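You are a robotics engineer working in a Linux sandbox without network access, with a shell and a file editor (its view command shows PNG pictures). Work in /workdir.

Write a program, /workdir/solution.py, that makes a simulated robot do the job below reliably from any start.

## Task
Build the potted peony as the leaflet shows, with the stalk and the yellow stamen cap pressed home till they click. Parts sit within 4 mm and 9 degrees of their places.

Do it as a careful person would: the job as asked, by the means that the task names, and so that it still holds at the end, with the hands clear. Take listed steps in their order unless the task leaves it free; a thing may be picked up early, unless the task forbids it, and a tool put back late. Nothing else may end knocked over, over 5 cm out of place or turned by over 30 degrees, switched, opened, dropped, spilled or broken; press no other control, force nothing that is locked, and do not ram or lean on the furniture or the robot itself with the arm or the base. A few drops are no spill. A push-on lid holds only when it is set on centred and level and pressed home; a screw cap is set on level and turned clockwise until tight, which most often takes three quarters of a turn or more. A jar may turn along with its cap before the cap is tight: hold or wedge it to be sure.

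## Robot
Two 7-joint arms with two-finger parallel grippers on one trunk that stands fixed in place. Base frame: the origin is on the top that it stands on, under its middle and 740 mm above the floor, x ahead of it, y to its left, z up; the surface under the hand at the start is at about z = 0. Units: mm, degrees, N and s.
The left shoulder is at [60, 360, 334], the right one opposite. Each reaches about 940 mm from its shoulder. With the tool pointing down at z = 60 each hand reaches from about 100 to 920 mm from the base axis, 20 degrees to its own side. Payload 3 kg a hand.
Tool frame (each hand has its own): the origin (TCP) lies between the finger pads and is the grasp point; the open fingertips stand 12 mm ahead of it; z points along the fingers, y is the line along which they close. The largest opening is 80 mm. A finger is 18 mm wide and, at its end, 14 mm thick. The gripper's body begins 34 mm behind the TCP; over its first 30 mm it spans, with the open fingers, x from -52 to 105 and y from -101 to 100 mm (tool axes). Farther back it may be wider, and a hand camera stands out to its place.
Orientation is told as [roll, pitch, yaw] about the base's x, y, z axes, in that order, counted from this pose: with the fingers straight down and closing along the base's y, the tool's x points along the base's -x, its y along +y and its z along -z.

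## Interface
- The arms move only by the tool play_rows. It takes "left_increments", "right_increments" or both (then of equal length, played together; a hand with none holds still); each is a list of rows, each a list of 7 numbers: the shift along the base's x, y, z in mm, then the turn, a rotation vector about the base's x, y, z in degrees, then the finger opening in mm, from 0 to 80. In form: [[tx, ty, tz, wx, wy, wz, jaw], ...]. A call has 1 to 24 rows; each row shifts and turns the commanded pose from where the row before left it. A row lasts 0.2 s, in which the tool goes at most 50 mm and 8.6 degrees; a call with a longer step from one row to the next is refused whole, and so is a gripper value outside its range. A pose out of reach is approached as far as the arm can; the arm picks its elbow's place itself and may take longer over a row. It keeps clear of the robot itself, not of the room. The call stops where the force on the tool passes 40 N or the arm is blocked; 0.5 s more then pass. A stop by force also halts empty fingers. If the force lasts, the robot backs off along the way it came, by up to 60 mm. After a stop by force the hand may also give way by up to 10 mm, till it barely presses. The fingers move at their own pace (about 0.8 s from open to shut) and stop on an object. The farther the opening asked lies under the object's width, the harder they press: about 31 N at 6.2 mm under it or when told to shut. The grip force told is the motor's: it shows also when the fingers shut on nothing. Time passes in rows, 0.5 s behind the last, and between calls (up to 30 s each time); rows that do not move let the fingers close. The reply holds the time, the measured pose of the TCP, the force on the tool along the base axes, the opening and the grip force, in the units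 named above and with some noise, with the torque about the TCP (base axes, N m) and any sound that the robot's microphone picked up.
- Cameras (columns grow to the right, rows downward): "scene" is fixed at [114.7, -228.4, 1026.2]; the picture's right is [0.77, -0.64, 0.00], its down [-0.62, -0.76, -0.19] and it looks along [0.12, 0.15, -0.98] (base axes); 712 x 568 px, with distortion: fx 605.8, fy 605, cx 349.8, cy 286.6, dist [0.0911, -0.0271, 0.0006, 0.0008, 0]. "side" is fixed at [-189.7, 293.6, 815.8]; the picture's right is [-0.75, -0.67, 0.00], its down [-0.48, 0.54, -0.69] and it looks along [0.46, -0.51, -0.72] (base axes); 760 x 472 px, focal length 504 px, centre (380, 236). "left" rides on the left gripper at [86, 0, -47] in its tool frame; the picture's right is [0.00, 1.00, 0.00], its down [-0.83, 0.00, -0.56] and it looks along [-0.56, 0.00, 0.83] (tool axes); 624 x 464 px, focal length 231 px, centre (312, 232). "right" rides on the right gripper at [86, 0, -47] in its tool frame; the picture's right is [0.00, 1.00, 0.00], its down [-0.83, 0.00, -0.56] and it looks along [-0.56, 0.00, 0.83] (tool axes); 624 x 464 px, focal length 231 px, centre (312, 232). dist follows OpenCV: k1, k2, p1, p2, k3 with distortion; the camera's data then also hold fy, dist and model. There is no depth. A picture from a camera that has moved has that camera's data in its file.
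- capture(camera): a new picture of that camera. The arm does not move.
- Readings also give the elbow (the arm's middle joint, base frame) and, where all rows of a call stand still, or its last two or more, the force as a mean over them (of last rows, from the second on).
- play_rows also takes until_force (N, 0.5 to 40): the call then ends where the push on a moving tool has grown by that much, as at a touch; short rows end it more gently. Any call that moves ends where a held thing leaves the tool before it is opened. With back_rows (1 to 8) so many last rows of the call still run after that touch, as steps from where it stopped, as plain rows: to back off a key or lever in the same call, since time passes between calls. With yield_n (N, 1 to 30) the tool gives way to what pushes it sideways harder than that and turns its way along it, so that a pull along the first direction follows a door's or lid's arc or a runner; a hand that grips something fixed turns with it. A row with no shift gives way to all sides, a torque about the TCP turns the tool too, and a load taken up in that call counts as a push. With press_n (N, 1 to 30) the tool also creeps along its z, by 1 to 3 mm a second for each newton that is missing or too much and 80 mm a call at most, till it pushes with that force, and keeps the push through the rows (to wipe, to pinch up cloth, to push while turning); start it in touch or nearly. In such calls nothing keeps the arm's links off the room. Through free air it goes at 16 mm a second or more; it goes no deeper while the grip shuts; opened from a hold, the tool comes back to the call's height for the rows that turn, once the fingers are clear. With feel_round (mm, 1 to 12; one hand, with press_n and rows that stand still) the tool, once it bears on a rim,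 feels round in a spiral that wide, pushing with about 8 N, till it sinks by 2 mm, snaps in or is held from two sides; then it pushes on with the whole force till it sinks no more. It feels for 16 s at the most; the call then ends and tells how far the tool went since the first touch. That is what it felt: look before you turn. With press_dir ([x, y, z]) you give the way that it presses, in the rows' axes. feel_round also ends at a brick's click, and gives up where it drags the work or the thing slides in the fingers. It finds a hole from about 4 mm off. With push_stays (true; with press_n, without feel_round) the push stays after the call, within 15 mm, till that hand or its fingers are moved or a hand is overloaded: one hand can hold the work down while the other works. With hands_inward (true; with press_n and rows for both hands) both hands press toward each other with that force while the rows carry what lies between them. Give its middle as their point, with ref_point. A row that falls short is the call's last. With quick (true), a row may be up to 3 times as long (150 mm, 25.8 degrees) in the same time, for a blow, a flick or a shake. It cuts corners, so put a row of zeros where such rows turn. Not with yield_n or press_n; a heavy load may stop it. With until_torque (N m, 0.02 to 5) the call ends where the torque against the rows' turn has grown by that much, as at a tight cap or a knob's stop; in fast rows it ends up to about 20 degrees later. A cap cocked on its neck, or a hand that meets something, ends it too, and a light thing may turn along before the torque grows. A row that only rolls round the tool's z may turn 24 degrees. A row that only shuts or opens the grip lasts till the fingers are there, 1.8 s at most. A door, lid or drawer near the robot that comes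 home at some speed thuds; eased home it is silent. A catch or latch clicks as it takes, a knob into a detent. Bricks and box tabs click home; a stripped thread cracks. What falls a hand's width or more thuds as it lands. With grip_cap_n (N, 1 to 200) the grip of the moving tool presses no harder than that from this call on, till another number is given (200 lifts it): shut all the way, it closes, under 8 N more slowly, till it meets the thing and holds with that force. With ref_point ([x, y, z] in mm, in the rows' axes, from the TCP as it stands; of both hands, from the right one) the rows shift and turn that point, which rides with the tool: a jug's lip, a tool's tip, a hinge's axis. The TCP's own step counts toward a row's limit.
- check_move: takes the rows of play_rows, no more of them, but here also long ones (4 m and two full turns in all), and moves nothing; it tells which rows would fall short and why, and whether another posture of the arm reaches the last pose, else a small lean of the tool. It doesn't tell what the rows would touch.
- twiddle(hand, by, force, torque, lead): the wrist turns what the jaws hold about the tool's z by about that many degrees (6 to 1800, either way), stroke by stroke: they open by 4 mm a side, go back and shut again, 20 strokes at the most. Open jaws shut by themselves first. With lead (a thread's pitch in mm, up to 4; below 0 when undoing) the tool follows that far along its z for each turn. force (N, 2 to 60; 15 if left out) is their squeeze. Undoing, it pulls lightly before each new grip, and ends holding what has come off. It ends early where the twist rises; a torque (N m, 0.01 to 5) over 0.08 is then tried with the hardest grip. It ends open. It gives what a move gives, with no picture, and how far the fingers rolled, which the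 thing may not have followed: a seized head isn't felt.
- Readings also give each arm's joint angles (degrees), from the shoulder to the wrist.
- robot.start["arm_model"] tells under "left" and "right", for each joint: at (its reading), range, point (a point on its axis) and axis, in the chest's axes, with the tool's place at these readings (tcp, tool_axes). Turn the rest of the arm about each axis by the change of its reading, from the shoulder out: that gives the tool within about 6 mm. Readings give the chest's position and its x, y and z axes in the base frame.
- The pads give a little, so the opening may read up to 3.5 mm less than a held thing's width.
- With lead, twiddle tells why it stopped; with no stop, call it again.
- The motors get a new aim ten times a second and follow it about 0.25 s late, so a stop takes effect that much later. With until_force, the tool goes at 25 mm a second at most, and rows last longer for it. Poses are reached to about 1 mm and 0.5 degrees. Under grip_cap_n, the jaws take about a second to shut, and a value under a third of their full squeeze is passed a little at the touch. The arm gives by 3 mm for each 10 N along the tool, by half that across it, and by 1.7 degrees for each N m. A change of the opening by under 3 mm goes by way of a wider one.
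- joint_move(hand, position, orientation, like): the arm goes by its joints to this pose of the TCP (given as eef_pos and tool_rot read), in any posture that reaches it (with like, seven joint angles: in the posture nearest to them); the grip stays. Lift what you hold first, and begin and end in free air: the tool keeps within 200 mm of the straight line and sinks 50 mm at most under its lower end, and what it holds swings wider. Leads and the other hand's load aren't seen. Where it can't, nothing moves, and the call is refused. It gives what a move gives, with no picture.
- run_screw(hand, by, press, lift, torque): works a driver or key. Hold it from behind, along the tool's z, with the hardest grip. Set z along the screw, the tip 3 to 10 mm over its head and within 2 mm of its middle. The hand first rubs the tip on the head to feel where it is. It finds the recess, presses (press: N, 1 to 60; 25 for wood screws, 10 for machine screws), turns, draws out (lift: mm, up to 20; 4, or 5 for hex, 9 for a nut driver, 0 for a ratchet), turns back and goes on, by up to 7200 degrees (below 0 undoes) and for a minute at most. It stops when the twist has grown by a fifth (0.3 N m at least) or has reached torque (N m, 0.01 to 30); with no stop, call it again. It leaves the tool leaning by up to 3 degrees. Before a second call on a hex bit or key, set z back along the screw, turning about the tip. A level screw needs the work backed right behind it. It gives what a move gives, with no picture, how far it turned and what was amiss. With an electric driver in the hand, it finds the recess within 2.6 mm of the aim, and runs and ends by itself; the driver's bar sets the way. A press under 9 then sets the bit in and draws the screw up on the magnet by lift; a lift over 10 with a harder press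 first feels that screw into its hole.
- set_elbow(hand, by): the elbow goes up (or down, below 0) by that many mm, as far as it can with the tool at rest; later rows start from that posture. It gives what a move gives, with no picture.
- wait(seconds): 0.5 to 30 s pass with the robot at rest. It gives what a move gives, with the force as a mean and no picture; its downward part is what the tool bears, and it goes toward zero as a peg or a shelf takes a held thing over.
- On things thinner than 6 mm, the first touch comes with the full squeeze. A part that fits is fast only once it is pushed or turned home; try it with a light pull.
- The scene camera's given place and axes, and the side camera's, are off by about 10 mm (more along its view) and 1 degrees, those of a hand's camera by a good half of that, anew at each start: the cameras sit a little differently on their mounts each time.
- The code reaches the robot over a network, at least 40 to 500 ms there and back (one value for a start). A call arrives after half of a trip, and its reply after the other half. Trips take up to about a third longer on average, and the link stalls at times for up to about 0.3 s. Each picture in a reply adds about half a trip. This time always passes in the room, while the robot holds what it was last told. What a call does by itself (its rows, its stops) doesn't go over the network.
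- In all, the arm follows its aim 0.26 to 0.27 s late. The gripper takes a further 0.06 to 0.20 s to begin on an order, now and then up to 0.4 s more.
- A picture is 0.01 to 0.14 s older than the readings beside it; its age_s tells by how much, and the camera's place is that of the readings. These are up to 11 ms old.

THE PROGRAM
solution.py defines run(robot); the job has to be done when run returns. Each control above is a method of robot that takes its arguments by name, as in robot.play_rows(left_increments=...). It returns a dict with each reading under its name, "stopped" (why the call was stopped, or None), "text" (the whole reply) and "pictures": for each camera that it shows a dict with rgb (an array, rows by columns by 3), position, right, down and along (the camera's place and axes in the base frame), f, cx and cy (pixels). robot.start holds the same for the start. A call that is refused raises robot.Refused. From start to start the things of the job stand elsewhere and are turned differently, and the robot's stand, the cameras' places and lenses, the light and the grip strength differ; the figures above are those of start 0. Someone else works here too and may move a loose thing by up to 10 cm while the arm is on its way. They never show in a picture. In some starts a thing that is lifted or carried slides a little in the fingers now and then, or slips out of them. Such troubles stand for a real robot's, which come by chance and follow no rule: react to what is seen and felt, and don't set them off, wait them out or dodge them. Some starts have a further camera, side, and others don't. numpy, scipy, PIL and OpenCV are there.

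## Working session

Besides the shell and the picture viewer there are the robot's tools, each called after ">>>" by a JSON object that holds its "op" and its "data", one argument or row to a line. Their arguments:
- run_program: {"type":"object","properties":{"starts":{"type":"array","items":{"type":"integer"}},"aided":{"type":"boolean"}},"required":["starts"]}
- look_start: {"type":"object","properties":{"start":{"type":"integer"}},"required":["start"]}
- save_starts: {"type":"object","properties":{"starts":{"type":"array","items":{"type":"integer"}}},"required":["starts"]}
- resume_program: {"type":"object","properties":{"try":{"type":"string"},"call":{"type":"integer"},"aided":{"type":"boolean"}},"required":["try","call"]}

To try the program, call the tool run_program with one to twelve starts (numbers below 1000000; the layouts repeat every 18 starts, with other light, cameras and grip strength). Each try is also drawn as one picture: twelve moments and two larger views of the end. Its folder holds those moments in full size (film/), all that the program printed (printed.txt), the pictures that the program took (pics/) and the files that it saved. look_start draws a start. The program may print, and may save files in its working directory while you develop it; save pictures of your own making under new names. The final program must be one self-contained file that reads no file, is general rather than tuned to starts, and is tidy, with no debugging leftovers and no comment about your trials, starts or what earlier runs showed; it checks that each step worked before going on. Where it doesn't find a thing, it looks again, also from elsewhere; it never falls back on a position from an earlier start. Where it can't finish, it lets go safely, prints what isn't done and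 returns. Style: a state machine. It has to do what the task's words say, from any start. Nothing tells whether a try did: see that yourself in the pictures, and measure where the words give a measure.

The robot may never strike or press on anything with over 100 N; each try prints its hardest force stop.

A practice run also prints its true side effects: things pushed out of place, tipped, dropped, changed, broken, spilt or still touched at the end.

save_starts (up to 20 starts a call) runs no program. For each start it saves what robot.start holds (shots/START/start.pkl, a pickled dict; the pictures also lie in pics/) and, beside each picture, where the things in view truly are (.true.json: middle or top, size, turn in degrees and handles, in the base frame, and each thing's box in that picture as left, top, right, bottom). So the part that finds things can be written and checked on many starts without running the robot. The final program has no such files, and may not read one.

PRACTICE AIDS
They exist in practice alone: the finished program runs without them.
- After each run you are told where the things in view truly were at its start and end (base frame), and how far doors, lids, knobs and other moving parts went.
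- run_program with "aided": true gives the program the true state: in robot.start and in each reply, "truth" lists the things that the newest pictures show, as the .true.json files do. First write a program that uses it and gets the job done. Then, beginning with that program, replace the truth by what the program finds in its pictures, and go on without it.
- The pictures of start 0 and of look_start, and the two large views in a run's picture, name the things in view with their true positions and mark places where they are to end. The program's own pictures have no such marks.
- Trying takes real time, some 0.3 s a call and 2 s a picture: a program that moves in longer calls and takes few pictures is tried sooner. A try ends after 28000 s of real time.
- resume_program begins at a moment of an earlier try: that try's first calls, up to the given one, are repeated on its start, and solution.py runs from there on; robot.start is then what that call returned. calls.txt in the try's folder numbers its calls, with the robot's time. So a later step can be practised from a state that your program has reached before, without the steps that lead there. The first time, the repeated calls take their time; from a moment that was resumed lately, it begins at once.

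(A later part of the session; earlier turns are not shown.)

```bash
cd /workdir && cat src/60_builder.py
```

```text
# ---------------------------------------------------------------------------------------------------- the job

HOVER = 62
APPROACH = 50
NEAR = 27
LIFT = 58
DEPTHS = (35, 25, 18, 13, 9.5, 7, 5)
PUSH_GAP = 4
PRESS = 14.0
HARD_PRESS = 25.0
TRIES = 16


def mouth_height(kind):
    """How high over the pot's bottom the part's foot meets what it goes into or onto."""
    return SOCKET_MOUTH if kind is STALK else TIP_HEIGHT


def threading(cost, name, frame, grip, depth):
    """The way from over the plant to where the part is threaded so deep, and on to where the hand is drawn back."""
    mouth = mouth_height(PARTS[name])
    over, threaded = [frame @ pose((mouth + height) * Z) @ grip.held for height in (HOVER, -depth)]
    return Option(cost, [over, threaded], grip.opening, [threaded @ pose(-APPROACH * Z)])


def threading_depths(name):
    room = mouth_height(PARTS[name]) - seat_height(name)
    deepest = SLEEVE.length / 2 + 1 if PARTS[name] is SLEEVE else room
    return [room] if name == "stalk" else [depth for depth in DEPTHS if depth <= deepest]


def meetings(hand, grip):
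    """Ways to hold a part out in the air, with its top turned to the other hand as far as the grip allows."""
    options, rises = [], (-70,) if grip.must_hang else (0, 25)
    for x, z, swerve, rise, spin in itertools.product(
            (400, 450, 500), (400, 450), (-20, 0, 20), rises, range(0, 360, 30)):
        place = with_axis(pose((x, 0, z)), heading(-SIDE[hand] * (90 + swerve), rise)) @ turn(Z, float(spin))
        cost = abs(x - 450) / 10 + abs(z - 400 - 50 * grip.must_hang) / 10 + abs(swerve) / 5
        options.append(Option(cost, [place @ grip.held @ pose(-APPROACH * Z), place @ grip.held], grip.opening))
    return options


def on_its_tips(tool):
    """The tool pose shifted so that the shut fingers stand on the origin."""
    fingers = moved_balls(tool, finger_balls(0.0))
    return shifted(tool, -apply(tool, FINGERTIP * Z) * [1, 1, 0] - (fingers[:, 2] - fingers[:, 3]).min() * Z)


SLANTS = np.array([on_its_tips(turn(Z, azimuth) @ turn(Y, float(lean)) @ pose(rotation=DOWN) @ turn(Z, roll))
                   for lean in (15, 25, 33, 45, 58) for azimuth in np.arange(0, 360, 22.5)
                   for roll in np.arange(0, 360, 45.0)])


def share_in_sight(eye, points, blockers):
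    rays = points - eye
    return np.mean(free_ranges(eye, unit(rays), blockers) > np.linalg.norm(rays, axis=1))


class Builder:
    """The state machine: each state is a method that returns the next one, or raises a Setback."""

    def __init__(self, robot):
        self.arms = Arms(robot)
        self.todo = list(PARTS)
        self.early = []
        self.mat = None
        self.casts = {}
        self.places = {}
        self.hand = HANDS[0]
        self.grip = None
        self.putting_back = None
        self.released = False
        self.presses = 0
        self.setbacks = 0

    def run(self):
        state = self.get_bearings
        while state:
            try:
                dbg_state(self, state)  #DBG
                state = state()
            except Setback as setback:
                print(f"{self.name if self.todo else 'At the end'}: {setback}")
                state = self.recover

    # what is known

    @property
    def name(self):
        """The part in work: one that is dealt with early, else the leaflet's next."""
        return (self.early + self.todo)[0]

    @property
    def kind(self):
        return PARTS[self.name]

    @property
    def plant(self):
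        return self.places["pot"]

    @property
    def built(self):
        return [name for name in PARTS if name not in self.todo]

    def remember(self, name, place, slop=0.0):
        self.places[name], self.arms.things[name] = place, PARTS[name].solids(place, slop)

    def forget(self, name):
        self.places.pop(name, None)
        self.arms.things.pop(name, None)

    def move_plant(self, found, height):
        """Shifts the plant so that its axis, at this height, lies where that of the found pose does."""
        shift = apply(found, height * Z) - apply(self.plant, height * Z)
        for name in self.built:
            self.remember(name, shifted(self.places[name], shift))

    def take_stock(self, pictures, names):
        """Finds these loose parts anew in the pictures, the large ones first; the part in work is a twin's last."""
        for name in names:
            self.forget(name)
        maps, ground = {}, ground_grid(self.mat)
        for name in sorted(names, key=lambda n: (n != "pot", -PARTS[n].radius - PARTS[n].length / 8, n == self.name)):
            kind = PARTS[name]
            height = 64 if kind is POT else 6 if kind is STALK else 24 if kind.colour in ("pale", "pink") else 14
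            if height not in maps:
                screens = [moved_balls(self.places[n], PARTS[n].spheres()) + [0, 0, 0, 3]
                           for n in {"pot", *self.built} if n in self.places]
                maps[height] = colour_maps(pictures, self.casts, ground + height * Z,
                                           np.concatenate([np.zeros((0, 4))] + screens))
            taken = furniture(self.mat) + robot_stand() + [cylinder(self.mat @ pose(HOLDER), 28, 0, 100)]
            taken += [s for n, p in self.places.items() for s in PARTS[n].solids(p, 8)]
            place = spot(kind, maps[height], ground, taken + [box(self.mat, SHIRTS[0], SHIRTS[1] + FAR * Z)])
            if place is None and name == self.name and self.setbacks % 3:
                # The shirts come last, since their printed flowers have the colours of parts.
                place = spot(kind, maps[height], ground, taken)
            if kind is STALK and place is None:
                self.remember(name, self.mat @ pose(HOLDER + MAT_TOP * Z), 12)
            elif kind is STALK:
                self.remember(name, on_its_side(kind, place[:3, 3] + 6 * Z, azimuth_of(place[:3, 0])), 7)
            elif place is not None:
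                self.remember(name, place, 7)

    def holds_part(self):
        return self.grip is not None and self.grip.fits(self.arms.opening(self.hand))

    def check_hold(self):
        if not self.holds_part():
            raise Setback(f"it is not in the fingers, which read {self.arms.opening(self.hand)} mm")

    def hold(self, grip):
        self.grip, self.arms.must_hang[self.hand] = grip, grip.must_hang
        self.arms.load[self.hand] = moved_balls(inverse(grip.held), self.kind.spheres())

    def let_go(self):
        self.arms.set_jaws(self.hand, self.grip.opening)
        self.arms.load[self.hand], self.arms.must_hang[self.hand], self.grip = np.zeros((0, 4)), False, None

    def hands_from(self, first):
        """Both hands, one after the other, each with the other one parked; after some setbacks, the other way round."""
        for hand in (first, OTHER[first])[::1 if self.setbacks % 6 < 3 else -1]:
            self.arms.park(OTHER[hand])
            yield hand

    # looking

    def look_round(self, hands, views):
        pictures = []
        for hand in hands:
            self.arms.park(OTHER[hand])
            for options in survey_views(hand, self.mat, views):
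                ranked = self.arms.ranked(hand, options)
                if ranked:
                    pictures.append(self.arms.look(hand, ranked))
        return pictures

    def look_again(self, hand, pictures, eyes, marks):
        """The pictures and one more of the marks, from an eye that lies well apart from theirs."""
        views = views_from(apart_from(pictures, marks[0], eyes), marks)
        return pictures + [self.arms.look(hand, self.arms.ranked(hand, views))]

    def look_twice(self, hand, eyes, marks):
        return self.look_again(hand, self.look_again(hand, [], eyes, marks), eyes, marks)

    def free_eyes(self, frame, elevations, ignore):
        solids = Solids(self.arms.solids(ignore))
        return [(cost, eye) for cost, eye in eyes_round(frame, elevations) if line_is_free(eye, frame[:3, 3], solids)]

    def look_closely(self, hand, frame, elevations, ignore):
        return self.look_twice(hand, self.free_eyes(frame, elevations, ignore), [frame[:3, 3]])

    def look_along(self, place):
        """A picture that looks onto one end of a lying part as squarely as there is room for."""
        centre = self.kind.middle(place)
        eyes = [(cost + 150 * max(0, 0.8 - abs(unit(eye - centre) @ place[:3, 2])), eye)
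                for cost, eye in self.free_eyes(pose(centre), (28, 36, 44, 55), [self.name])]
        return self.look_again(self.hand, [], eyes, [centre])

    def in_hand(self, pictures):
        """The pose of the held part, which may have slid or swung, by the last picture and any other; or None."""
        shape, tool, from_tool = self.held_shape(), self.arms.tool(self.hand), inverse(self.grip.held)
        pivot, gripped = shape.core.points[0, 2], tool @ from_tool
        swing = min(12, 900 / (np.linalg.norm(apply(from_tool, pivot * Z)) + 1))
        for steps, other in itertools.product((np.arange(-3, 4), np.r_[-7:-3, 4:8]), pictures[:-1]):
            swung, pair = tool @ turn(Y, swing * steps) @ from_tool, [other, pictures[-1]]
            found = shape.fit(pair, np.concatenate([turned_about(p, pivot, leanings(12, 12)) for p in swung]),
                              (12, 12, 12))
            if found is None:
                continue
            if self.kind in (SLEEVE, CAP) and angle_between(found[:3, 2], gripped[:3, 2]) < 8:
                # So short a part shows its axis less well than the fingers set it.
                middle = pose(self.kind.length / 2 * Z)
                return refine(shape.whole, pair, with_axis(found @ middle, gripped[:3, 2]) @ inverse(middle), 0.3)
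            return found
        return None

    # ways to take and to put

    def taking(self, place, grip, tool, far):
        """The way to the tool pose for the grip, from the far pose; an upright stalk is drawn up out of its hole."""
        onward = [shifted(tool, LIFT * place[:3, 2])] if self.kind is STALK and not lies(place) else []
        return Option(grip.cost + angle_between(tool[:3, 2], -Z) / 4, [far, tool @ pose(-NEAR * Z), tool],
                      grip.opening, onward, grip)

    def takings(self, hand, place, grips=None, enough=10):
        """Ways for the hand to take the part from this place, with these grips or with any."""
        solids, body, options = Solids(self.arms.solids([self.name])), moved_balls(place, self.kind.spheres()), []
        for grip in grips_at(self.kind, place) if grips is None else grips:
            tool = place @ grip.taken
            option = self.taking(place, grip, tool, tool @ pose(-APPROACH * Z))
            if option.onward or solids.clearances(body[:, :3] - APPROACH * tool[:3, 2], body[:, 3]) > 0:
                options.append(option)
        return self.arms.ranked(hand, options, [self.name], enough)

    def cramped_takings(self, hand, place):
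        """Ways to take the part where there is little room: with the grips varied a bit, and a bend in the way in."""
        planner, solids, random = Planner(self.arms, hand), Solids(self.arms.solids([self.name])), self.arms.random
        grips, middle, tried = grips_at(self.kind, place), pose(self.kind.middle(place)), []
        twists = (0, -20, 20, -40, 40) if lies(place) and self.kind is not STALK else (0,)
        count = 4000 // len(grips) // len(twists) + 8
        for grip, twist in itertools.product(grips, twists):
            opening = (2 * grip.opening + grip.width + abs(twist)) / 3
            grip = replace(grip, cost=grip.cost + abs(twist), opening=opening)
            spins, tweaks = turn(Z, twist + random.uniform(-8, 8, count)), turn(Y, random.uniform(-4, 4, count))
            tweaks[:, 2, 3] = random.uniform(-3.5, 0, count)
            tools, hand_at = middle @ spins @ inverse(middle) @ place @ grip.taken @ tweaks, hand_balls(grip.opening)
            rooms = np.minimum(*[planner.hand_gaps(tools @ pose(-back * Z), np.r_[hand_at, WRIST_BALLS], solids)
                                 for back in (0, NEAR)])
            merits = np.minimum(rooms, 6) + tweaks[:, 2, 3] / 2
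            tried += [(merits[k], replace(grip, held=grip.held @ tweaks[k]), tools[k])
                      for k in np.argsort(-merits)[:3] if rooms[k] > SNUG]
        options = []
        for _, grip, tool in sorted(tried, key=lambda t: t[1].cost - 5 * t[0])[:80]:
            load = moved_balls(inverse(grip.held), self.kind.spheres())
            fars = random.permutation(planner.bends(tool @ pose(-NEAR * Z), grip.opening, load, solids))
            options += [self.taking(place, grip, tool, far) for far in fars[:5]]
        return self.arms.ranked(hand, options, [self.name])

    def good_takings(self, hand, place, grips=None):
        """The best few ways to take the part in which it can also be threaded."""
        if self.early or overturned(place):
            return []
        good = (option for option in self.takings(hand, place, grips, 16) if self.threadings(hand, option.detail, 1))
        return list(itertools.islice(good, 3))

    def righting_takings(self, hand, place):
        """Ways to take a part that lies, or stands on its head, in which it can be put down more upright."""
        grips = [grip for grip in grips_at(self.kind, place) if tilt_of(place) > 60
                 and any(tilt_of(attitude) < tilt_of(place) - 45 for _, attitude in attitudes(self.kind, grip))]
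        return self.takings(hand, place, grips, 4)

    def stays_in_reach(self, places):
        """Whether the part could be taken from each of these places when the plant has grown up to it."""
        if np.linalg.norm(self.kind.middle(places[0]) - self.plant[:3, 3]) > 200 + self.kind.radius:
            return True
        for hand in HANDS:
            self.arms.park(hand)
        things = self.arms.things
        self.arms.things = things | {name: [cylinder(self.plant, PARTS[name].radius + 4, seat_height(name),
                                                     seat_height(name) + max(PARTS[name].length, 30))]
                                     for name in self.todo[:self.todo.index(self.name)]}
        in_reach = all(any(len(self.takings(hand, place, enough=2)) == 2 for hand in HANDS) for place in places)
        self.arms.things = things
        return in_reach

    def spins(self):
        """How the part may be turned on the plant: the small spray's leaves go between those of the large one."""
        if self.kind is not SMALL_SPRAY:
            return np.arange(0, 360, 15.0)
        return azimuth_of((inverse(self.plant) @ self.places["large leaf spray"])[:3, 0]) + np.array([60, 180, 300])

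    def turn_wanted(self, place):
        """How far the part, in this pose, is from the nearest of the ways that it may be turned on the plant."""
        spin = azimuth_of((inverse(self.plant) @ place)[:3, 0])
        return (self.spins()[0] - spin + 60) % 120 - 60 if self.kind is SMALL_SPRAY else 0.0
< truncated lines 296-517 >
...rned / 4 + reach
                options += [Option(cost, path, opening, detail=way * frame[:3, 0])] * int(room > 0)
        if not self.push("pot", options):
            raise Setback("there is no room to push it level")
        return self.find

    def look_ahead(self):
        """Has a part looked at now if the plant, by the time that the part is wanted, may keep the hands from it."""
        if self.name not in self.places:
            return self.next_part
        kind, place = self.kind, self.places[self.name]
        middle = kind.middle(place) * [1, 1, 0] + MAT_TOP * Z
        guesses = [pose(middle, place[:3, :3])]
        guesses += [on_its_side(kind, middle + kind.radius * Z, azimuth) for azimuth in (0, 60, 120)] * kind.rolls
        return self.next_part if self.stays_in_reach(guesses) else self.find

    def pick(self):
        """Takes the part with a grip in which it can be threaded or, failing that, moved to a better place."""
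        arms, place, nearest = self.arms, self.places[self.name], self.hand
        for takings in self.good_takings, self.righting_takings, self.takings, self.cramped_takings:
            for self.hand in self.hands_from(nearest):
                try:
                    option = self.grasp(self.hand, takings(self.hand, place), place)
                except Refusal:
                    continue
                self.hold(option.detail)
                self.putting_back = Option(250, option.path, option.opening, option.path[-2::-1], place)
                arms.way_out[self.hand] = list(option.onward) or arms.way_out[self.hand]
                arms.draw_back(self.hand)
                self.check_hold()
                return self.deliver
        return self.make_room

    def make_room(self):
        """Pushes a part that neither hand can get at into the open, or else a neighbour or the plant away from it."""
        part = self.kind.middle(self.places[self.name])
        gaps = {name: np.linalg.norm((PARTS[name].middle(place) - part)[:2]) - PARTS[name].radius - 50 * (name == "pot")
                for name, place in self.places.items() if name not in ("stalk", *self.built[1:])}
        for name in sorted(gaps, key=lambda n: (n != self.name, gaps[n])):
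            if gaps[name] < 70 and self.setbacks < TRIES and self.push(name, self.pushings(name)):
                return self.find
        raise Setback("neither hand can get at it")

    def deliver(self):
        """Decides where the held part goes."""
        if self.grip.by_the_foot and self.kind.underside:
            return self.hand_over
        stuck = self.setbacks % 5 == 4 and self.kind is not STALK
        return self.move_aside if self.early or self.grip.by_the_foot or stuck else self.carry

    def hand_over(self):
        """Holds an overturned part out to the other hand, which takes it from its top side."""
        arms, giver, taker, shape = self.arms, self.hand, OTHER[self.hand], self.kind.shape
        arms.park(taker)
        *arms.way_out[giver], held_out = arms.travel(giver, arms.ranked(giver, meetings(giver, self.grip))).path
        arms.slide(giver, held_out)
        self.check_hold()
        place = arms.tool(giver) @ inverse(self.grip.held)
        pictures = self.look_closely(taker, place @ pose(shape.core.points[0] * Z), (self.kind.sight[-1], 52, 63), [])
        place = shape.fit(pictures, turned_about(place, 0, leanings(24, 12)), (8, 8, 8))
        dbg_dump("meet", pictures=pictures, name=self.name, guess=arms.tool(giver) @ inverse(self.grip.held), found=place)  #DBG
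        if place is None:
            raise Setback("it is not to be made out in the hand")
        self.remember(self.name, place)
        arms.load[giver] = np.zeros((0, 4))
        try:
            grips = [replace(grip, taken=grip.held) for grip in self.kind.grips]
            option = self.grasp(taker, self.good_takings(taker, place, grips) or self.takings(taker, place, grips),
                                place)
        finally:
            self.forget(self.name)
            self.hold(self.grip)
        self.let_go()
        self.hand, self.putting_back = taker, None
        self.hold(option.detail)
        arms.draw_back(giver)
        arms.draw_back(taker)
        self.check_hold()
        return self.deliver

    def move_aside(self):
        """Puts the part down so that it can be taken with a better grip."""
        self.arms.park(OTHER[self.hand])
        options = self.puttings()
        load, self.arms.load[self.hand] = self.arms.load[self.hand], np.zeros((0, 4))
        better = (o for o in options if not lies(o.detail) or self.righting_takings(self.hand, o.detail)
                  or self.good_takings(self.hand, o.detail))
        better = list(itertools.islice(better, 4))
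        self.arms.load[self.hand] = load
        self.put_down(better or options)
        self.setbacks += 1
        return self.next_part if self.early else self.find if self.setbacks < TRIES else self.finish

    def carry(self):
        """Brings the part over the plant."""
        arms = self.arms
        arms.park(OTHER[self.hand])
        options = self.threadings(self.hand, self.grip)
        if not options:
            return self.move_aside
        option = arms.travel(self.hand, options)
        arms.rest(self.hand)
        self.check_hold()
        arms.claim(self.hand, option.path + option.onward)
        return self.aim

    def aim(self):
        """The other hand measures the held part and what it is to meet, in the same two pictures if it can."""
        arms, kind, looker, core = self.arms, self.kind, OTHER[self.hand], self.held_shape().core.points
        part = arms.tool(self.hand) @ inverse(self.grip.held)
        centre, mouth = apply(part, core[0] * Z), apply(self.plant, mouth_height(kind) * Z)
        holder, body = arms.spheres(self.hand, loaded=False), Solids(kind.solids(part, 2))
        eyes, steep_eyes = [[(cost + 80 * (1 - share), eye)
                             for cost, eye in eyes_round(pose(centre), np.add(kind.sight, rise))
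                             if (share := share_in_sight(eye, apply(part, core), holder)) > 0.35] for rise in (0, 12)]
        on_both = [(cost, eye) for cost, eye in eyes
                   if line_is_free(eye, mouth, body) and share_in_sight(eye, mouth[None], holder)]
        pictures = self.look_twice(looker, on_both, [centre, mouth])
        self.check_hold()
        plant = guide_for(self.name).fit(pictures, [self.plant], (15, 15, 3), 0.3)
        if plant is None:
            dbg_aim(self, pictures, part, None, plant)  #DBG
            self.move_plant(seek_plant(pictures, self.plant, self.built), 0)
            raise Setback("the plant is not where it was seen")
        found = self.in_hand(pictures)
        while found is None and len(pictures) < 4:
            pictures = self.look_again(looker, pictures, steep_eyes + [(cost + 8, eye) for cost, eye in eyes], [centre])
            self.check_hold()
            found = self.in_hand(pictures)
        dbg_aim(self, pictures, part, found, plant)  #DBG
        self.move_plant(plant, mouth_height(kind))
        if found is None:
            raise Setback("it is not to be made out in the hand")
        self.hold(replace(self.grip, held=inverse(found) @ arms.tool(self.hand)))
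        if angle_between(found[:3, 2], part[:3, 2]) > 15:
            raise Setback("it has swung in the fingers")
        return self.thread

    def thread(self):
        """Lines the part up, and lowers it gently as far as the hand has room."""
        arms, hand = self.arms, self.hand
        arms.claim(hand, None)
        level = with_axis(arms.tool(hand) @ inverse(self.grip.held), self.plant[:3, 2])
        frame = self.plant @ turn(Z, azimuth_of((inverse(self.plant) @ level)[:3, 0]) + self.turn_wanted(level))
        for depth in threading_depths(self.name):
            option = threading(0, self.name, frame, self.grip, depth)
            if arms.can_slide(hand, [arms.tool(hand), *option.path, *option.onward], self.grip.opening):
                break
        else:
            raise Setback("the hand has no room to thread it")
        over, threaded = option.path
        arms.slide(hand, over)
        arms.way_out[hand] = [over]
        arms.settle(hand, between(over, threaded, (HOVER - 6) / (HOVER + depth)))
        self.check_hold()
        home = mouth_height(self.kind) - seat_height(self.name)
        goal = shifted(threaded, -2 * frame[:3, 2]) if depth == home else threaded
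        arms.clicked = False
        stopped = arms.slide(hand, goal, 2.5, until_force=TOUCH)
        reached = depth - difference(threaded, arms.tool(hand))[0] @ frame[:3, 2]
        dbg("  threaded", depth, reached, arms.reply[hand + "_force"], arms.opening(hand))  #DBG
        if self.kind in (STALK, CAP) and stopped and reached > 2.5 and not arms.clicked:
            arms.slide(hand, goal, 2, until_force=PRESS)
        elif reached < min(depth, 10) - 2:
            raise Setback("it did not go on")
        self.check_hold()
        if self.kind is STALK and not arms.clicked:
            raise Setback("it did not click")
        arms.way_out[hand] = list(option.onward)
        self.remember(self.name, frame @ pose(seat_height(self.name) * Z))
        return self.release

    def release(self):
        self.released = True
        self.let_go()
        self.arms.rest(self.hand)
        self.arms.draw_back(self.hand)
        return self.check

    def check(self):
        """Makes sure that the part sits in its place on the plant."""
        kind, seat = self.kind, self.plant @ pose(seat_height(self.name) * Z)
        core = pose(kind.shape.core.points[0] * Z)
        pictures = self.look_closely(next(self.hands_from(OTHER[self.hand])), seat @ core, kind.sight,
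                                     [self.name, "stalk"])
        found = kind.shape.fit(pictures, [seat], (12, 12, 4) if kind is STALK else (4, 4, 8))
        dbg_dump("check", pictures=pictures, name=self.name, guess=seat, found=found)  #DBG
        if found is None:
            raise Setback("it is not seen in its place")
        dbg("  seat", apply(inverse(seat), found[:3, 3]), angle_between(found[:3, 2], seat[:3, 2]), azimuth_of(found[:3, 0]))  #DBG
        if kind is STALK:
            self.move_plant(found @ pose(-SOCKET_FLOOR * Z), TIP_HEIGHT)
            seat = self.plant @ pose(SOCKET_FLOOR * Z)
        self.remember(self.name, seat @ turn(Z, azimuth_of((inverse(seat) @ found)[:3, 0])))
        off, _ = difference(seat @ core, found @ core)
        stands_proud = kind is CAP and not (self.presses and self.arms.clicked and off[2] < 1.3)
        if (stands_proud or self.arms.popped) and self.presses < 3:
            return self.press_home
        if np.linalg.norm(off) > 4 or angle_between(found[:3, 2], seat[:3, 2]) > 9:
            raise Setback("it does not sit in its place")
        if kind is CAP and not self.arms.clicked:
            raise Setback("it did not click")
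        return self.stagger if abs(self.turn_wanted(found)) > 5 else self.next_part

    def stagger(self):
        """Turns the small spray, which is free to spin as it slides down, with one finger on the edge of a leaf."""
        place, options = self.places[self.name], []
        wanted, width = self.turn_wanted(place), self.kind.grips[0].width
        beside = (34, np.sign(wanted) * (WIDE_OPEN - width) / 2, 18)
        for grip in side_grips(beside, 0, (0, 120, 240), WIDE_OPEN, width, (36, 45, 55, 65, 75)):
            near, end = place @ turn(Z, np.array([-12 * np.sign(wanted), np.clip(wanted, -35, 35)])) @ grip.taken
            options.append(Option(grip.cost, [near @ pose(-APPROACH * Z), near, end], detail=np.zeros(3)))
        if self.setbacks < TRIES / 2 and self.push(self.name, options):
            return self.check
        print(f"Not done: turning the {self.name} by {wanted:.0f} degrees")
        return self.next_part

    def press_home(self):
        """Pushes with the shut fingers on the cap, or on a stalk that has come loose."""
        arms = self.arms
        top = FINGERTIP + (seat_height(self.name) + CAP.length if self.kind is CAP else TIP_HEIGHT)
        paths = [[self.plant @ turn(Z, spin) @ pose((top + height) * Z, DOWN) for height in (APPROACH, -10)]
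                 for spin in np.arange(0, 360, 30.0)]
        hand = self.hand = next(self.hands_from(self.hand))
        arms.set_jaws(hand, 0)
        options = arms.ranked(hand, [Option(0, path, 0) for path in paths], ["stalk", self.name, self.built[-1]])
        over, pressed = arms.travel(hand, options).path
        arms.way_out[hand] = [over]
        arms.settle(hand, between(over, pressed, 0.6))
        self.presses, arms.popped = self.presses + 1, False
        for force in PRESS, HARD_PRESS:
            arms.slide(hand, pressed, 2, until_force=force)
            dbg("  pressed", difference(pressed, arms.tool(hand))[0], arms.reply[hand + "_force"])  #DBG
        arms.draw_back(hand)
        return self.check

    def next_part(self):
        if (self.early or self.todo).pop(0) == "pot":
            self.early = self.todo[2:]
        self.released = False
        self.setbacks = self.presses = 0
        self.arms.start_afresh()
        return self.look_ahead if self.early else self.find if self.todo else self.finish

    def recover(self):
        """Gets the hand clear and takes the step up again, with a growing liking for other ways to do it."""
        self.setbacks += 1
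        self.arms.whim = 5.0 * self.setbacks
        self.arms.claim(self.hand, None)
        if self.setbacks > TRIES + 3:
            return self.give_up
        if self.grip and not self.holds_part():
            self.let_go()
        for hand in HANDS:
            self.arms.draw_back(hand)
        if self.setbacks > TRIES or not self.todo:
            return self.finish
        if not self.casts:
            return self.get_bearings
        if self.released:
            return self.check if self.setbacks % 3 else self.survey
        if self.grip:
            return self.deliver
        return self.next_part if self.early and self.setbacks > 4 else self.find

    def finish(self):
        """Puts down what is still held, and draws both hands away."""
        if self.grip:
            self.put_down(self.puttings())
        for hand in HANDS:
            self.arms.park(hand)
        print("Not done: " + ", ".join(self.todo) if self.todo else "The peony is built.")
        return None

    def give_up(self):
        """With no way left to plan, lowers what is still held till it touches, and lets go of it there."""
        if self.grip:
            tool = self.arms.tool(self.hand)
            self.arms.slide(self.hand, shifted(tool, -tool[2, 3] * Z), 4, until_force=TOUCH)
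            self.let_go()
            self.arms.slide(self.hand, tool, 5, until_force=BUMP)
        print("Not done:", ", ".join(self.todo) or "drawing the hands back")
        return None


def run(robot):
    Builder(robot).run()
```

```bash
cd /workdir && cat runs/042_start84/printed.txt | cut -c1-200 | head -40 && wc -l runs/042_start84/calls.txt && ls runs/042_start84/pics | wc -l && sed -n 296,517p src/60_builder.py
```

```text
small petal ring: it is not where it was seen
small petal ring: it is not where it was seen
small petal ring: it is not where it was seen
small petal ring: it has moved
small petal ring: it has moved
small petal ring: the right arm was stopped on its way: stopped (right hand): the held thing left the tool; the commanded pose is now the measured one
small petal ring: the right hand was stopped as it drew back
small petal ring: the right arm was stopped on its way: stopped (right hand): the held thing left the tool; the commanded pose is now the measured one
small petal ring: no free way for the arm
small petal ring: no free way for the arm
small petal ring: no free way for the arm
small petal ring: no free way for the arm
small petal ring: no free way for the arm
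small petal ring: no free way for the arm
small petal ring: no free way for the arm
small petal ring: no free way for the arm
small petal ring: no free way for the arm
Not done: small petal ring, stamen cap
735 runs/042_start84/calls.txt
266

    def held_shape(self):
        return STALK_FOOT if self.kind is STALK else self.kind.shape

    def threadings(self, hand, grip, enough=10):
        """Ways to thread the part that leave it in sight from the other hand's side."""
        azimuths = np.arange(0, 360, 15)
        core, holder = self.held_shape().core.points, moved_balls(grip.held, hand_balls(grip.width))
        eyes = core.mean(0) + 125 * heading(azimuths, self.kind.sight[1])
        roomy = (cdist(eyes, holder[:, :3]) - holder[:, 3]).min(1) > 45
        sight = np.array([share_in_sight(eye, core, holder) for eye in eyes]) * roomy
        options = []
        for spin in self.spins():
            frame = self.plant @ turn(Z, spin)
            facing = np.maximum(0, heading(azimuths + azimuth_of(frame[:3, 0])) @ (-SIDE[hand] * Y)) ** 2
            for k, depth in enumerate(threading_depths(self.name)):
                options.append(threading(8 * k - 40 * facing @ sight / facing.sum(), self.name, frame, grip, depth))
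        return self.arms.ranked(hand, options, enough=enough)

    def free_spots(self):
        """Places on the mat or the table that have room for the part, each with a cost, the best first."""
        radius = self.kind.radius
        grid = np.stack(np.meshgrid(np.arange(-245, 130, 25), np.arange(-400, 401, 25), [0]), -1).reshape(-1, 3)
        spots = on_the_ground(self.mat, apply(self.mat, grid))
        room = self.elbow_room(spots)
        shade = np.maximum(0, 180 + radius - np.linalg.norm(spots - self.plant[:3, 3], axis=1))
        costs = np.linalg.norm(spots - [360, 140 * SIDE[self.hand], 0], axis=1) / 12 + (shade - room) / 2
        from_shoulders = cdist(spots[:, :2], [arm.shoulder[:2] for arm in self.arms.kinematics.values()]).min(1)
        off_the_edge = np.abs(beyond_mat(self.mat, spots)) > radius + 20
        fit = (room > 15) & off_the_edge & (from_shoulders > 250) & (spots[:, 0] > 170)
        return [(costs[k] + 50, spots[k]) for k in np.argsort(costs) if fit[k]]

    def puttings(self):
        """Ways to put the held part down: upright if that can be done, or else where it was."""
        options = [self.putting_back]
        for (cost, spot), spin, (extra, attitude) in itertools.product(
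                self.free_spots()[:30], np.arange(0, 360, 30.0), attitudes(self.kind, self.grip)):
            place = pose(spot) @ turn(Z, spin) @ attitude
            tool = place @ self.grip.held
            options.append(Option(cost + extra, [shifted(tool, LIFT * Z), shifted(tool, 10 * Z), tool],
                                  self.grip.opening, [tool @ pose(-APPROACH * Z)], place))
        return self.arms.ranked(self.hand, list(filter(None, options)), enough=24)

    def moves_with(self, name):
        return self.built if name in self.built else [name]

    def elbow_room(self, spots):
        """How far these spots on the ground lie from the arms' bases and from all that stands round the part."""
        points, reach = spots[:, None] + 20 * Z, self.kind.radius + 60.0
        return 60 + np.minimum(self.arms.standing_round([self.name]).clearances(points, reach),
                               sphere_clearances(self.arms.bases, points, reach))

    def free_tracks(self, name):
        """Shifts of this thing over free and level ground, each with a cost, that give the part in work more room."""
        kind, part = PARTS[name], self.kind.middle(self.places[self.name])
        foot = on_the_ground(self.mat, kind.middle(self.places[name]))
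        lengths = np.arange(0, 46 if kind is POT else 91, 5)
        others = self.arms.standing_round(self.moves_with(name))
        for direction in heading(np.arange(0, 360, 15)):
            track = foot + np.outer(lengths, direction)
            room = others.clearances(track[:, None] + 20 * Z, kind.radius + 5.0)
            from_edge = np.abs(beyond_mat(self.mat, track))
            free = np.cumprod((room >= min(room[0] - 0.5, 12))
                              & (from_edge >= min(from_edge[0], kind.radius, 30) - 0.5))
            apart = self.elbow_room(track) if name == self.name else np.linalg.norm(track - part, axis=1)
            gains = np.minimum(free * (apart - apart[0]), 50)
            if gains.max() > 12:
                yield lengths[gains.argmax()] / 4 - gains.max(), track[gains.argmax()] - foot

    def pushings(self, name):
        """Ways to push this thing along one of its free tracks with the shut fingertips."""
        kind, fingers, hand, options = PARTS[name], finger_balls(0.0), hand_balls(0.0), []
        middle = on_the_ground(self.mat, kind.middle(self.places[name])) + min(kind.height / 2 - 4, 22) * Z
        thing, everything = Solids(self.arms.things[name]), Solids(self.arms.solids())
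        for cost, way in self.free_tracks(name):
            tools = SLANTS[SLANTS[:, :3, 2] @ unit(way) > 0]
            tools[:, :3, 3] += middle - (kind.radius + 40) * unit(way)
            gaps = thing.clearances(riding(tools, fingers), fingers[:, 3])
            tools[:, :3, 3] += np.outer(gaps - PUSH_GAP, unit(way))
            for start in tools[everything.clearances(riding(tools, hand), hand[:, 3]) > PUSH_GAP - 1]:
                path = [start @ pose(-APPROACH * Z), start, shifted(start, way + PUSH_GAP * unit(way))]
                options.append(Option(cost + angle_between(start[:3, 2], unit(way) - 1.5 * Z) / 3,
                                      path, 0.0, detail=way))
        return options

    def push(self, name, options):
        """Pushes this thing in the best of these ways that either hand has room for; tells whether there was one."""
        arms, moving = self.arms, self.moves_with(name)
        for self.hand in self.hands_from(self.hand):
            planner = Planner(arms, self.hand)
            ranked = [option for option in arms.ranked(self.hand, options, moving, 24)
                      if planner.glide(option.posture, option.path[:2], option.opening, planner.solids) is not None]
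            if ranked:
                arms.set_jaws(self.hand, max(option.opening for option in ranked))
                option = arms.travel(self.hand, ranked)
                arms.set_jaws(self.hand, option.opening)
                far, near, end = option.path
                arms.way_out[self.hand] = [far]
                arms.settle(self.hand, near)
                arms.way_out[self.hand] = [near, far]
                arms.slide(self.hand, end, 4, until_force=PRESS)
                dbg("  pushed", name, option.detail, difference(end, arms.tool(self.hand))[0], arms.reply[self.hand + "_force"])  #DBG
                way = option.detail + difference(end, arms.tool(self.hand))[0] * [1, 1, 0]
                for other in moving:
                    self.remember(other, shifted(self.places[other], way), 0 if other in self.built else 10)
                arms.draw_back(self.hand)
                self.setbacks += 1
                return True
        return False

    def put_down(self, options):
        arms, hand = self.arms, self.hand
        option = arms.travel(hand, options)
        far, near, down = option.path
        arms.way_out[hand] = [far]
        self.check_hold()
        arms.slide(hand, near)
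        arms.slide(hand, down, 2, until_force=TOUCH)
        self.let_go()
        self.remember(self.name, option.detail, 7)
        arms.way_out[hand] = list(option.onward)
        arms.draw_back(hand)

    def grasp(self, hand, options, place):
        """Brings the fingers round the part in the first of these ways that works, and shuts them."""
        arms = self.arms
        arms.set_jaws(hand, max((option.opening for option in options), default=arms.jaws[hand]))
        option = arms.travel(hand, options)
        arms.set_jaws(hand, option.opening)
        arms.rest(hand)
        shape = overturned(place) and self.kind.underside or self.kind.shape
        if not shape.still_at(arms.capture(hand), place):
            raise Setback("it has moved")
        far, near, taken = option.path
        arms.way_out[hand] = [far]
        arms.settle(hand, near)
        arms.way_out[hand] = [near, far]
        stopped = arms.slide(hand, taken, 5, until_force=TOUCH)
        if np.linalg.norm(difference(arms.tool(hand), taken)[0]) > 3:
            raise Setback(f"the fingers did not get round it: {stopped}")
        arms.shut(hand, option.detail)
        dbg("  shut", arms.opening(hand), option.detail.width, difference(taken, arms.tool(hand))[0], angle_between(taken[:3, 2], -Z))  #DBG
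        if not option.detail.fits(arms.opening(hand)):
            arms.set_jaws(hand, option.opening)
            raise Setback("the fingers did not shut on it")
        self.forget(self.name)
        return option

    # states

    def get_bearings(self):
        """Finds the mat, calibrates the hand cameras on the table and the leaflet, and takes stock of the parts."""
        arms = self.arms
        arms.room = unknown_room()
        pictures = [arms.look(hand, arms.ranked(hand, first_views(hand))) for hand in HANDS]
        self.mat = find_mat(pictures)
        arms.room = table_and_mat(self.mat) + furniture(self.mat) + unseen_parts(self.mat)
        pictures += self.look_round(HANDS, TABLE_VIEWS + LEAFLET_VIEWS)
        arms.mount_error = calibrate(pictures)
        for picture in pictures:
            picture.camera = picture.tool @ LENS @ arms.mount_error[picture.hand]
        self.mat = find_mat(pictures)
        arms.room = table_and_mat(self.mat) + furniture(self.mat)
        self.casts = {hand: mat_chroma([p for p in pictures if p.hand == hand], self.mat) for hand in HANDS}
        dbg_dump("survey", pictures=pictures, mat=self.mat)  #DBG
        self.take_stock(pictures, self.todo)
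        return self.find

    def survey(self):
        """Looks over the table again for the parts that are still loose; if need be, also beyond the arms' bases."""
        pictures = self.look_round(HANDS, TABLE_VIEWS)
        dbg_dump("resurvey", pictures=pictures, mat=self.mat, places=self.places, todo=self.todo)  #DBG
        self.take_stock(pictures, self.todo)
        if self.name not in self.places:
            pictures = self.look_round(HANDS, OUTER_VIEWS)
            dbg_dump("outer", pictures=pictures, mat=self.mat, places=self.places, todo=self.todo)  #DBG
            self.take_stock(pictures, [self.name])
        if self.name in self.places:
            self.released = False
            return self.find
        if self.kind is POT:
            raise Setback("it is nowhere to be seen")
        return self.next_part if self.early else self.check

    def find(self):
        """Measures from close by how the next part lies."""
        if self.name not in self.places:
            return self.survey
        place, kind = self.places[self.name], self.kind
        self.hand = next(self.hands_from(HANDS[bool(place[1, 3] < 0)]))
        foot = kind.middle(place) * [1, 1, 0] + level_under(self.mat, kind.middle(place)) * Z
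        height = 8 if lies(place) else kind.shape.core.points[0, 2]
        pictures = self.look_closely(self.hand, pose(foot + height * Z), (52, 63), [self.name])
        found = locate(kind, pictures, place, foot)
        if found is not None and kind is CAP:
            found = way_round(pictures + self.look_along(found) if lies(found) else pictures, found)
        dbg_dump("find", pictures=pictures, name=self.name, guess=place, found=found)  #DBG
        if found is None:
            self.take_stock(pictures, [self.name])
            if self.setbacks % 2:
                self.forget(self.name)
            raise Setback("it is not where it was seen")
        self.remember(self.name, at_rest(kind, found))
        if kind is not POT:
            can_wait = self.early and (overturned(found) or self.stays_in_reach([self.places[self.name]]))
            return self.next_part if can_wait else self.pick
        return self.level_pot if tilt_of(found) > LEVEL and self.setbacks < TRIES / 2 else self.next_part

    def level_pot(self):
        """Pushes a pot that leans on the mat's edge onto the mat or off it, with the fingers low on its wall."""
        pot, others, options = self.plant, self.arms.standing_round(["pot"]), []
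        overhang = np.clip(MAT_TOP / np.tan(np.radians(tilt_of(pot))), 25, 66)
        for (turned, push), swerve in itertools.product([(180, overhang - 8), (0, 74 - overhang)],
                                                        (0, 20, -20, 40, -40)):
            frame = pose((*pot[:2, 3], MAT_TOP + 22)) @ turn(Z, azimuth_of(pot[:3, 2]) + turned + swerve)
            way = push / np.cos(np.radians(swerve))
            room = others.clearances(apply(frame, [way * X]), 50.0)
            for lean, roll in itertools.product((18, 25, 35), (0.0, 90.0, 180.0, 270.0)):
                opening, reach = (0.0, 51) if roll % 180 else (30.0, 43)
                slant = turn(Y, -float(lean)) @ pose(rotation=DOWN) @ turn(Z, roll) @ pose(-FINGERTIP * Z)
                path = [frame @ pose((x - reach) * X) @ slant for x in (-35, -28, way)]
                cost = way / 3 - room / 2 + abs(swerve) / 3 - turned / 4 + reach
```

View /workdir/runs/042_start84/film.png

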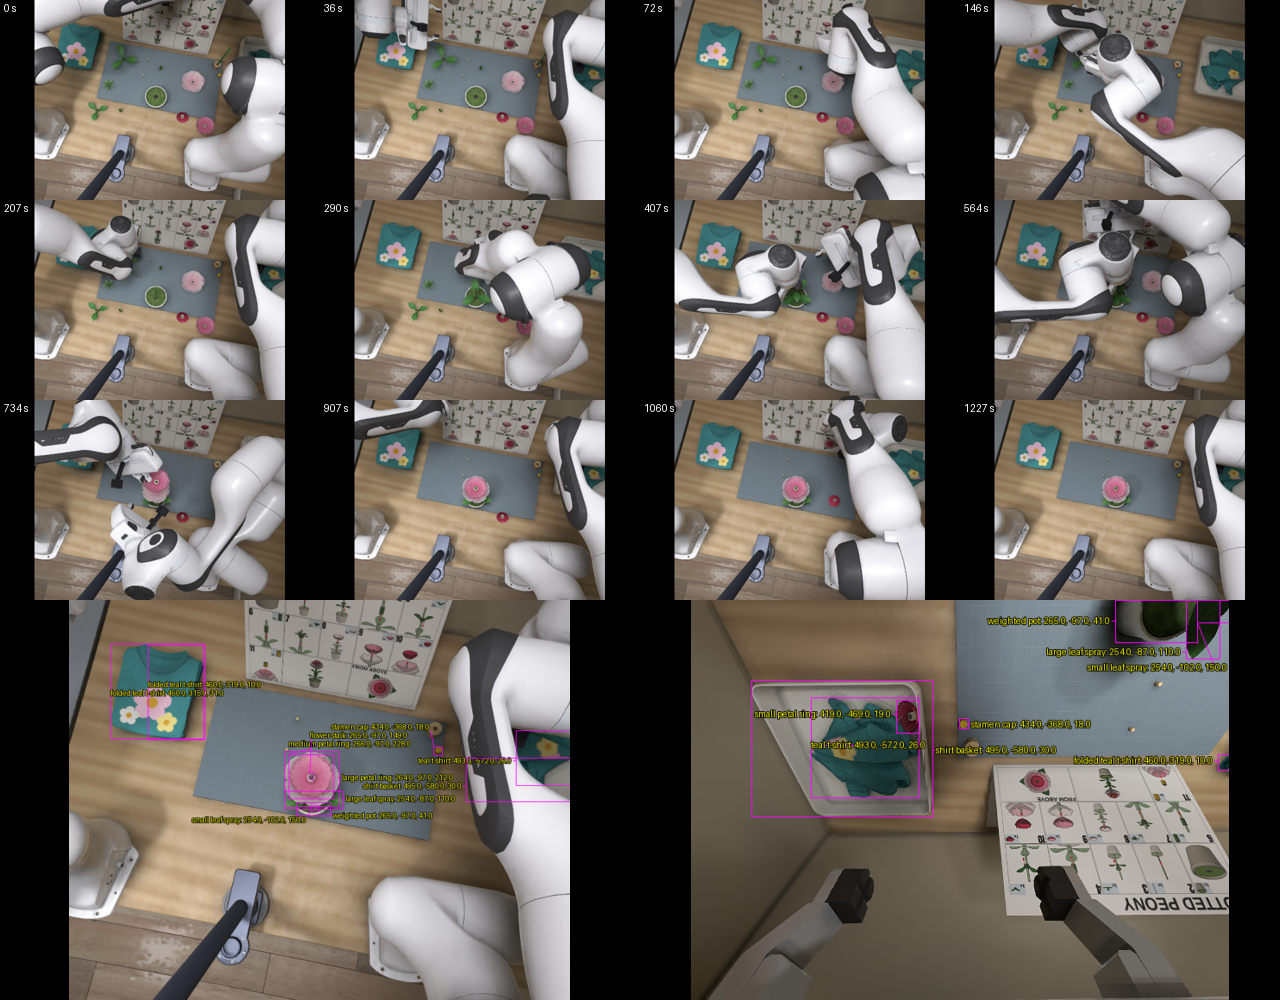

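```bash
cd /workdir && sed -n 1,3p runs/042_start84/calls.txt | cut -c1-200; awk 'NR>=520' runs/042_start84/calls.txt | cut -c1-90 | awk '{printf "%s | ", $0} NR%2==0{print ""}' | head -120
```

```text
1 1.3 s joint_move
2 3.2 s joint_move
3 4.8 s joint_move
520 861.9 s joint_move | 521 864.7 s joint_move | 
522 867.3 s joint_move | 523 868.8 s joint_move | 
524 869.8 s joint_move | 525 870.8 s play_rows | 
526 871.0 s capture | 527 874.2 s joint_move | 
528 875.1 s play_rows | 529 875.3 s capture | 
530 878.2 s joint_move | 531 881.0 s joint_move | 
532 883.4 s joint_move | 533 886.1 s joint_move | 
534 890.3 s play_rows | 535 893.0 s joint_move | 
536 895.6 s joint_move | 537 896.5 s play_rows | 
538 896.7 s capture | 539 899.5 s joint_move | 
540 902.1 s joint_move | 541 903.2 s play_rows | 
542 906.5 s joint_move | 543 909.2 s joint_move | 
544 911.2 s joint_move | 545 912.1 s play_rows | 
546 912.3 s capture | 547 916.1 s joint_move | 
548 917.0 s play_rows | 549 917.2 s capture | 
550 922.5 s joint_move | 551 924.5 s joint_move | 
552 927.1 s joint_move | 553 929.0 s joint_move | 
554 930.3 s joint_move | 555 934.0 s play_rows | 
556 936.7 s joint_move | 557 939.4 s joint_move | 
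558 940.5 s joint_move | 559 941.5 s play_rows | 
560 941.6 s capture | 561 943.0 s joint_move | 
562 945.7 s joint_move | 563 948.4 s joint_move | 
564 949.5 s play_rows | 565 952.3 s joint_move | 
566 954.4 s joint_move | 567 956.5 s joint_move | 
568 958.5 s joint_move | 569 959.5 s play_rows | 
570 959.6 s capture | 571 962.9 s joint_move | 
572 963.8 s play_rows | 573 963.9 s capture | 
574 967.4 s joint_move | 575 969.5 s joint_move | 
576 972.1 s joint_move | 577 975.5 s play_rows | 
578 978.5 s joint_move | 579 980.3 s joint_move | 
580 982.1 s joint_move | 581 983.8 s joint_move | 
582 985.5 s joint_move | 583 986.5 s play_rows | 
584 986.7 s capture | 585 989.4 s play_rows | 
586 990.5 s play_rows | 587 991.4 s play_rows | 
588 993.4 s play_rows | 589 995.2 s play_rows | 
590 996.1 s play_rows | 591 997.5 s play_rows | 
592 999.3 s play_rows | 593 1002.4 s joint_move | 
594 1003.9 s play_rows | 595 1005.6 s joint_move | 
596 1007.4 s joint_move | 597 1009.3 s joint_move | 
598 1012.0 s joint_move | 599 1013.1 s play_rows | 
600 1016.1 s joint_move | 601 1017.0 s play_rows | 
602 1017.1 s capture | 603 1019.0 s joint_move | 
604 1019.9 s play_rows | 605 1020.1 s capture | 
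606 1023.0 s joint_move | 607 1023.9 s play_rows | 
608 1024.1 s capture | 609 1026.2 s joint_move | 
610 1027.2 s play_rows | 611 1027.3 s capture | 
612 1029.6 s joint_move | 613 1031.5 s joint_move | 
614 1033.2 s joint_move | 615 1034.1 s play_rows | 
616 1034.2 s capture | 617 1035.9 s joint_move | 
618 1036.8 s play_rows | 619 1037.0 s capture | 
620 1039.9 s joint_move | 621 1040.8 s play_rows | 
622 1041.0 s capture | 623 1043.3 s joint_move | 
624 1044.2 s play_rows | 625 1044.4 s capture | 
626 1050.1 s joint_move | 627 1051.0 s play_rows | 
628 1051.2 s capture | 629 1055.1 s joint_move | 
630 1056.0 s play_rows | 631 1056.2 s capture | 
632 1060.5 s joint_move | 633 1063.0 s joint_move | 
634 1064.6 s play_rows | 635 1067.5 s joint_move | 
636 1070.3 s joint_move | 637 1071.5 s joint_move | 
638 1072.4 s play_rows | 639 1072.6 s capture | 
640 1074.5 s play_rows | 641 1076.4 s play_rows | 
642 1079.5 s play_rows | 643 1080.4 s play_rows | 
644 1082.3 s play_rows | 645 1084.5 s play_rows | 
646 1085.6 s play_rows | 647 1086.8 s joint_move | 
648 1089.5 s joint_move | 649 1092.2 s joint_move | 
650 1093.7 s play_rows | 651 1096.3 s joint_move | 
652 1097.2 s play_rows | 653 1097.4 s capture | 
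654 1099.7 s joint_move | 655 1100.6 s play_rows | 
656 1100.8 s capture | 657 1104.2 s joint_move | 
658 1105.1 s play_rows | 659 1105.2 s capture | 
660 1107.0 s joint_move | 661 1107.9 s play_rows | 
662 1108.1 s capture | 663 1109.8 s joint_move | 
664 1112.0 s joint_move | 665 1113.8 s joint_move | 
666 1115.3 s joint_move | 667 1116.2 s play_rows | 
668 1116.4 s capture | 669 1118.5 s joint_move | 
670 1119.4 s play_rows | 671 1119.6 s capture | 
672 1122.0 s joint_move | 673 1122.9 s play_rows | 
674 1123.1 s capture | 675 1125.5 s joint_move | 
676 1127.2 s play_rows | 677 1127.5 s capture | 
678 1132.7 s joint_move | 679 1133.6 s play_rows | 
680 1133.9 s capture | 681 1136.7 s joint_move | 
682 1139.4 s joint_move | 683 1140.3 s play_rows | 
684 1140.5 s capture | 685 1145.0 s joint_move | 
686 1147.4 s joint_move | 687 1152.0 s play_rows | 
688 1154.5 s joint_move | 689 1156.8 s joint_move | 
690 1159.4 s joint_move | 691 1160.3 s play_rows | 
692 1160.5 s capture | 693 1162.5 s play_rows | 
694 1163.4 s play_rows | 695 1164.3 s play_rows | 
696 1166.2 s play_rows | 697 1169.1 s play_rows | 
698 1170.0 s play_rows | 699 1171.3 s play_rows | 
700 1172.7 s play_rows | 701 1176.1 s joint_move | 
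702 1177.6 s joint_move | 703 1179.2 s joint_move | 
704 1180.8 s joint_move | 705 1182.1 s play_rows | 
706 1184.8 s joint_move | 707 1186.1 s play_rows | 
708 1188.6 s joint_move | 709 1189.5 s play_rows | 
710 1189.7 s capture | 711 1191.5 s joint_move | 
712 1192.5 s play_rows | 713 1192.7 s capture | 
714 1194.6 s joint_move | 715 1195.6 s play_rows | 
716 1195.8 s capture | 717 1197.8 s joint_move | 
718 1198.7 s play_rows | 719 1198.8 s capture | 
720 1203.0 s joint_move | 721 1204.7 s joint_move | 
722 1206.5 s joint_move | 723 1207.4 s play_rows | 
724 1207.6 s capture | 725 1210.1 s joint_move | 
726 1211.0 s play_rows | 727 1211.2 s capture | 
728 1213.5 s joint_move | 729 1214.4 s play_rows | 
730 1214.6 s capture | 731 1217.1 s joint_move | 
732 1218.8 s play_rows | 733 1219.0 s capture | 
734 1224.9 s joint_move | 735 1227.1 s joint_move | 
```

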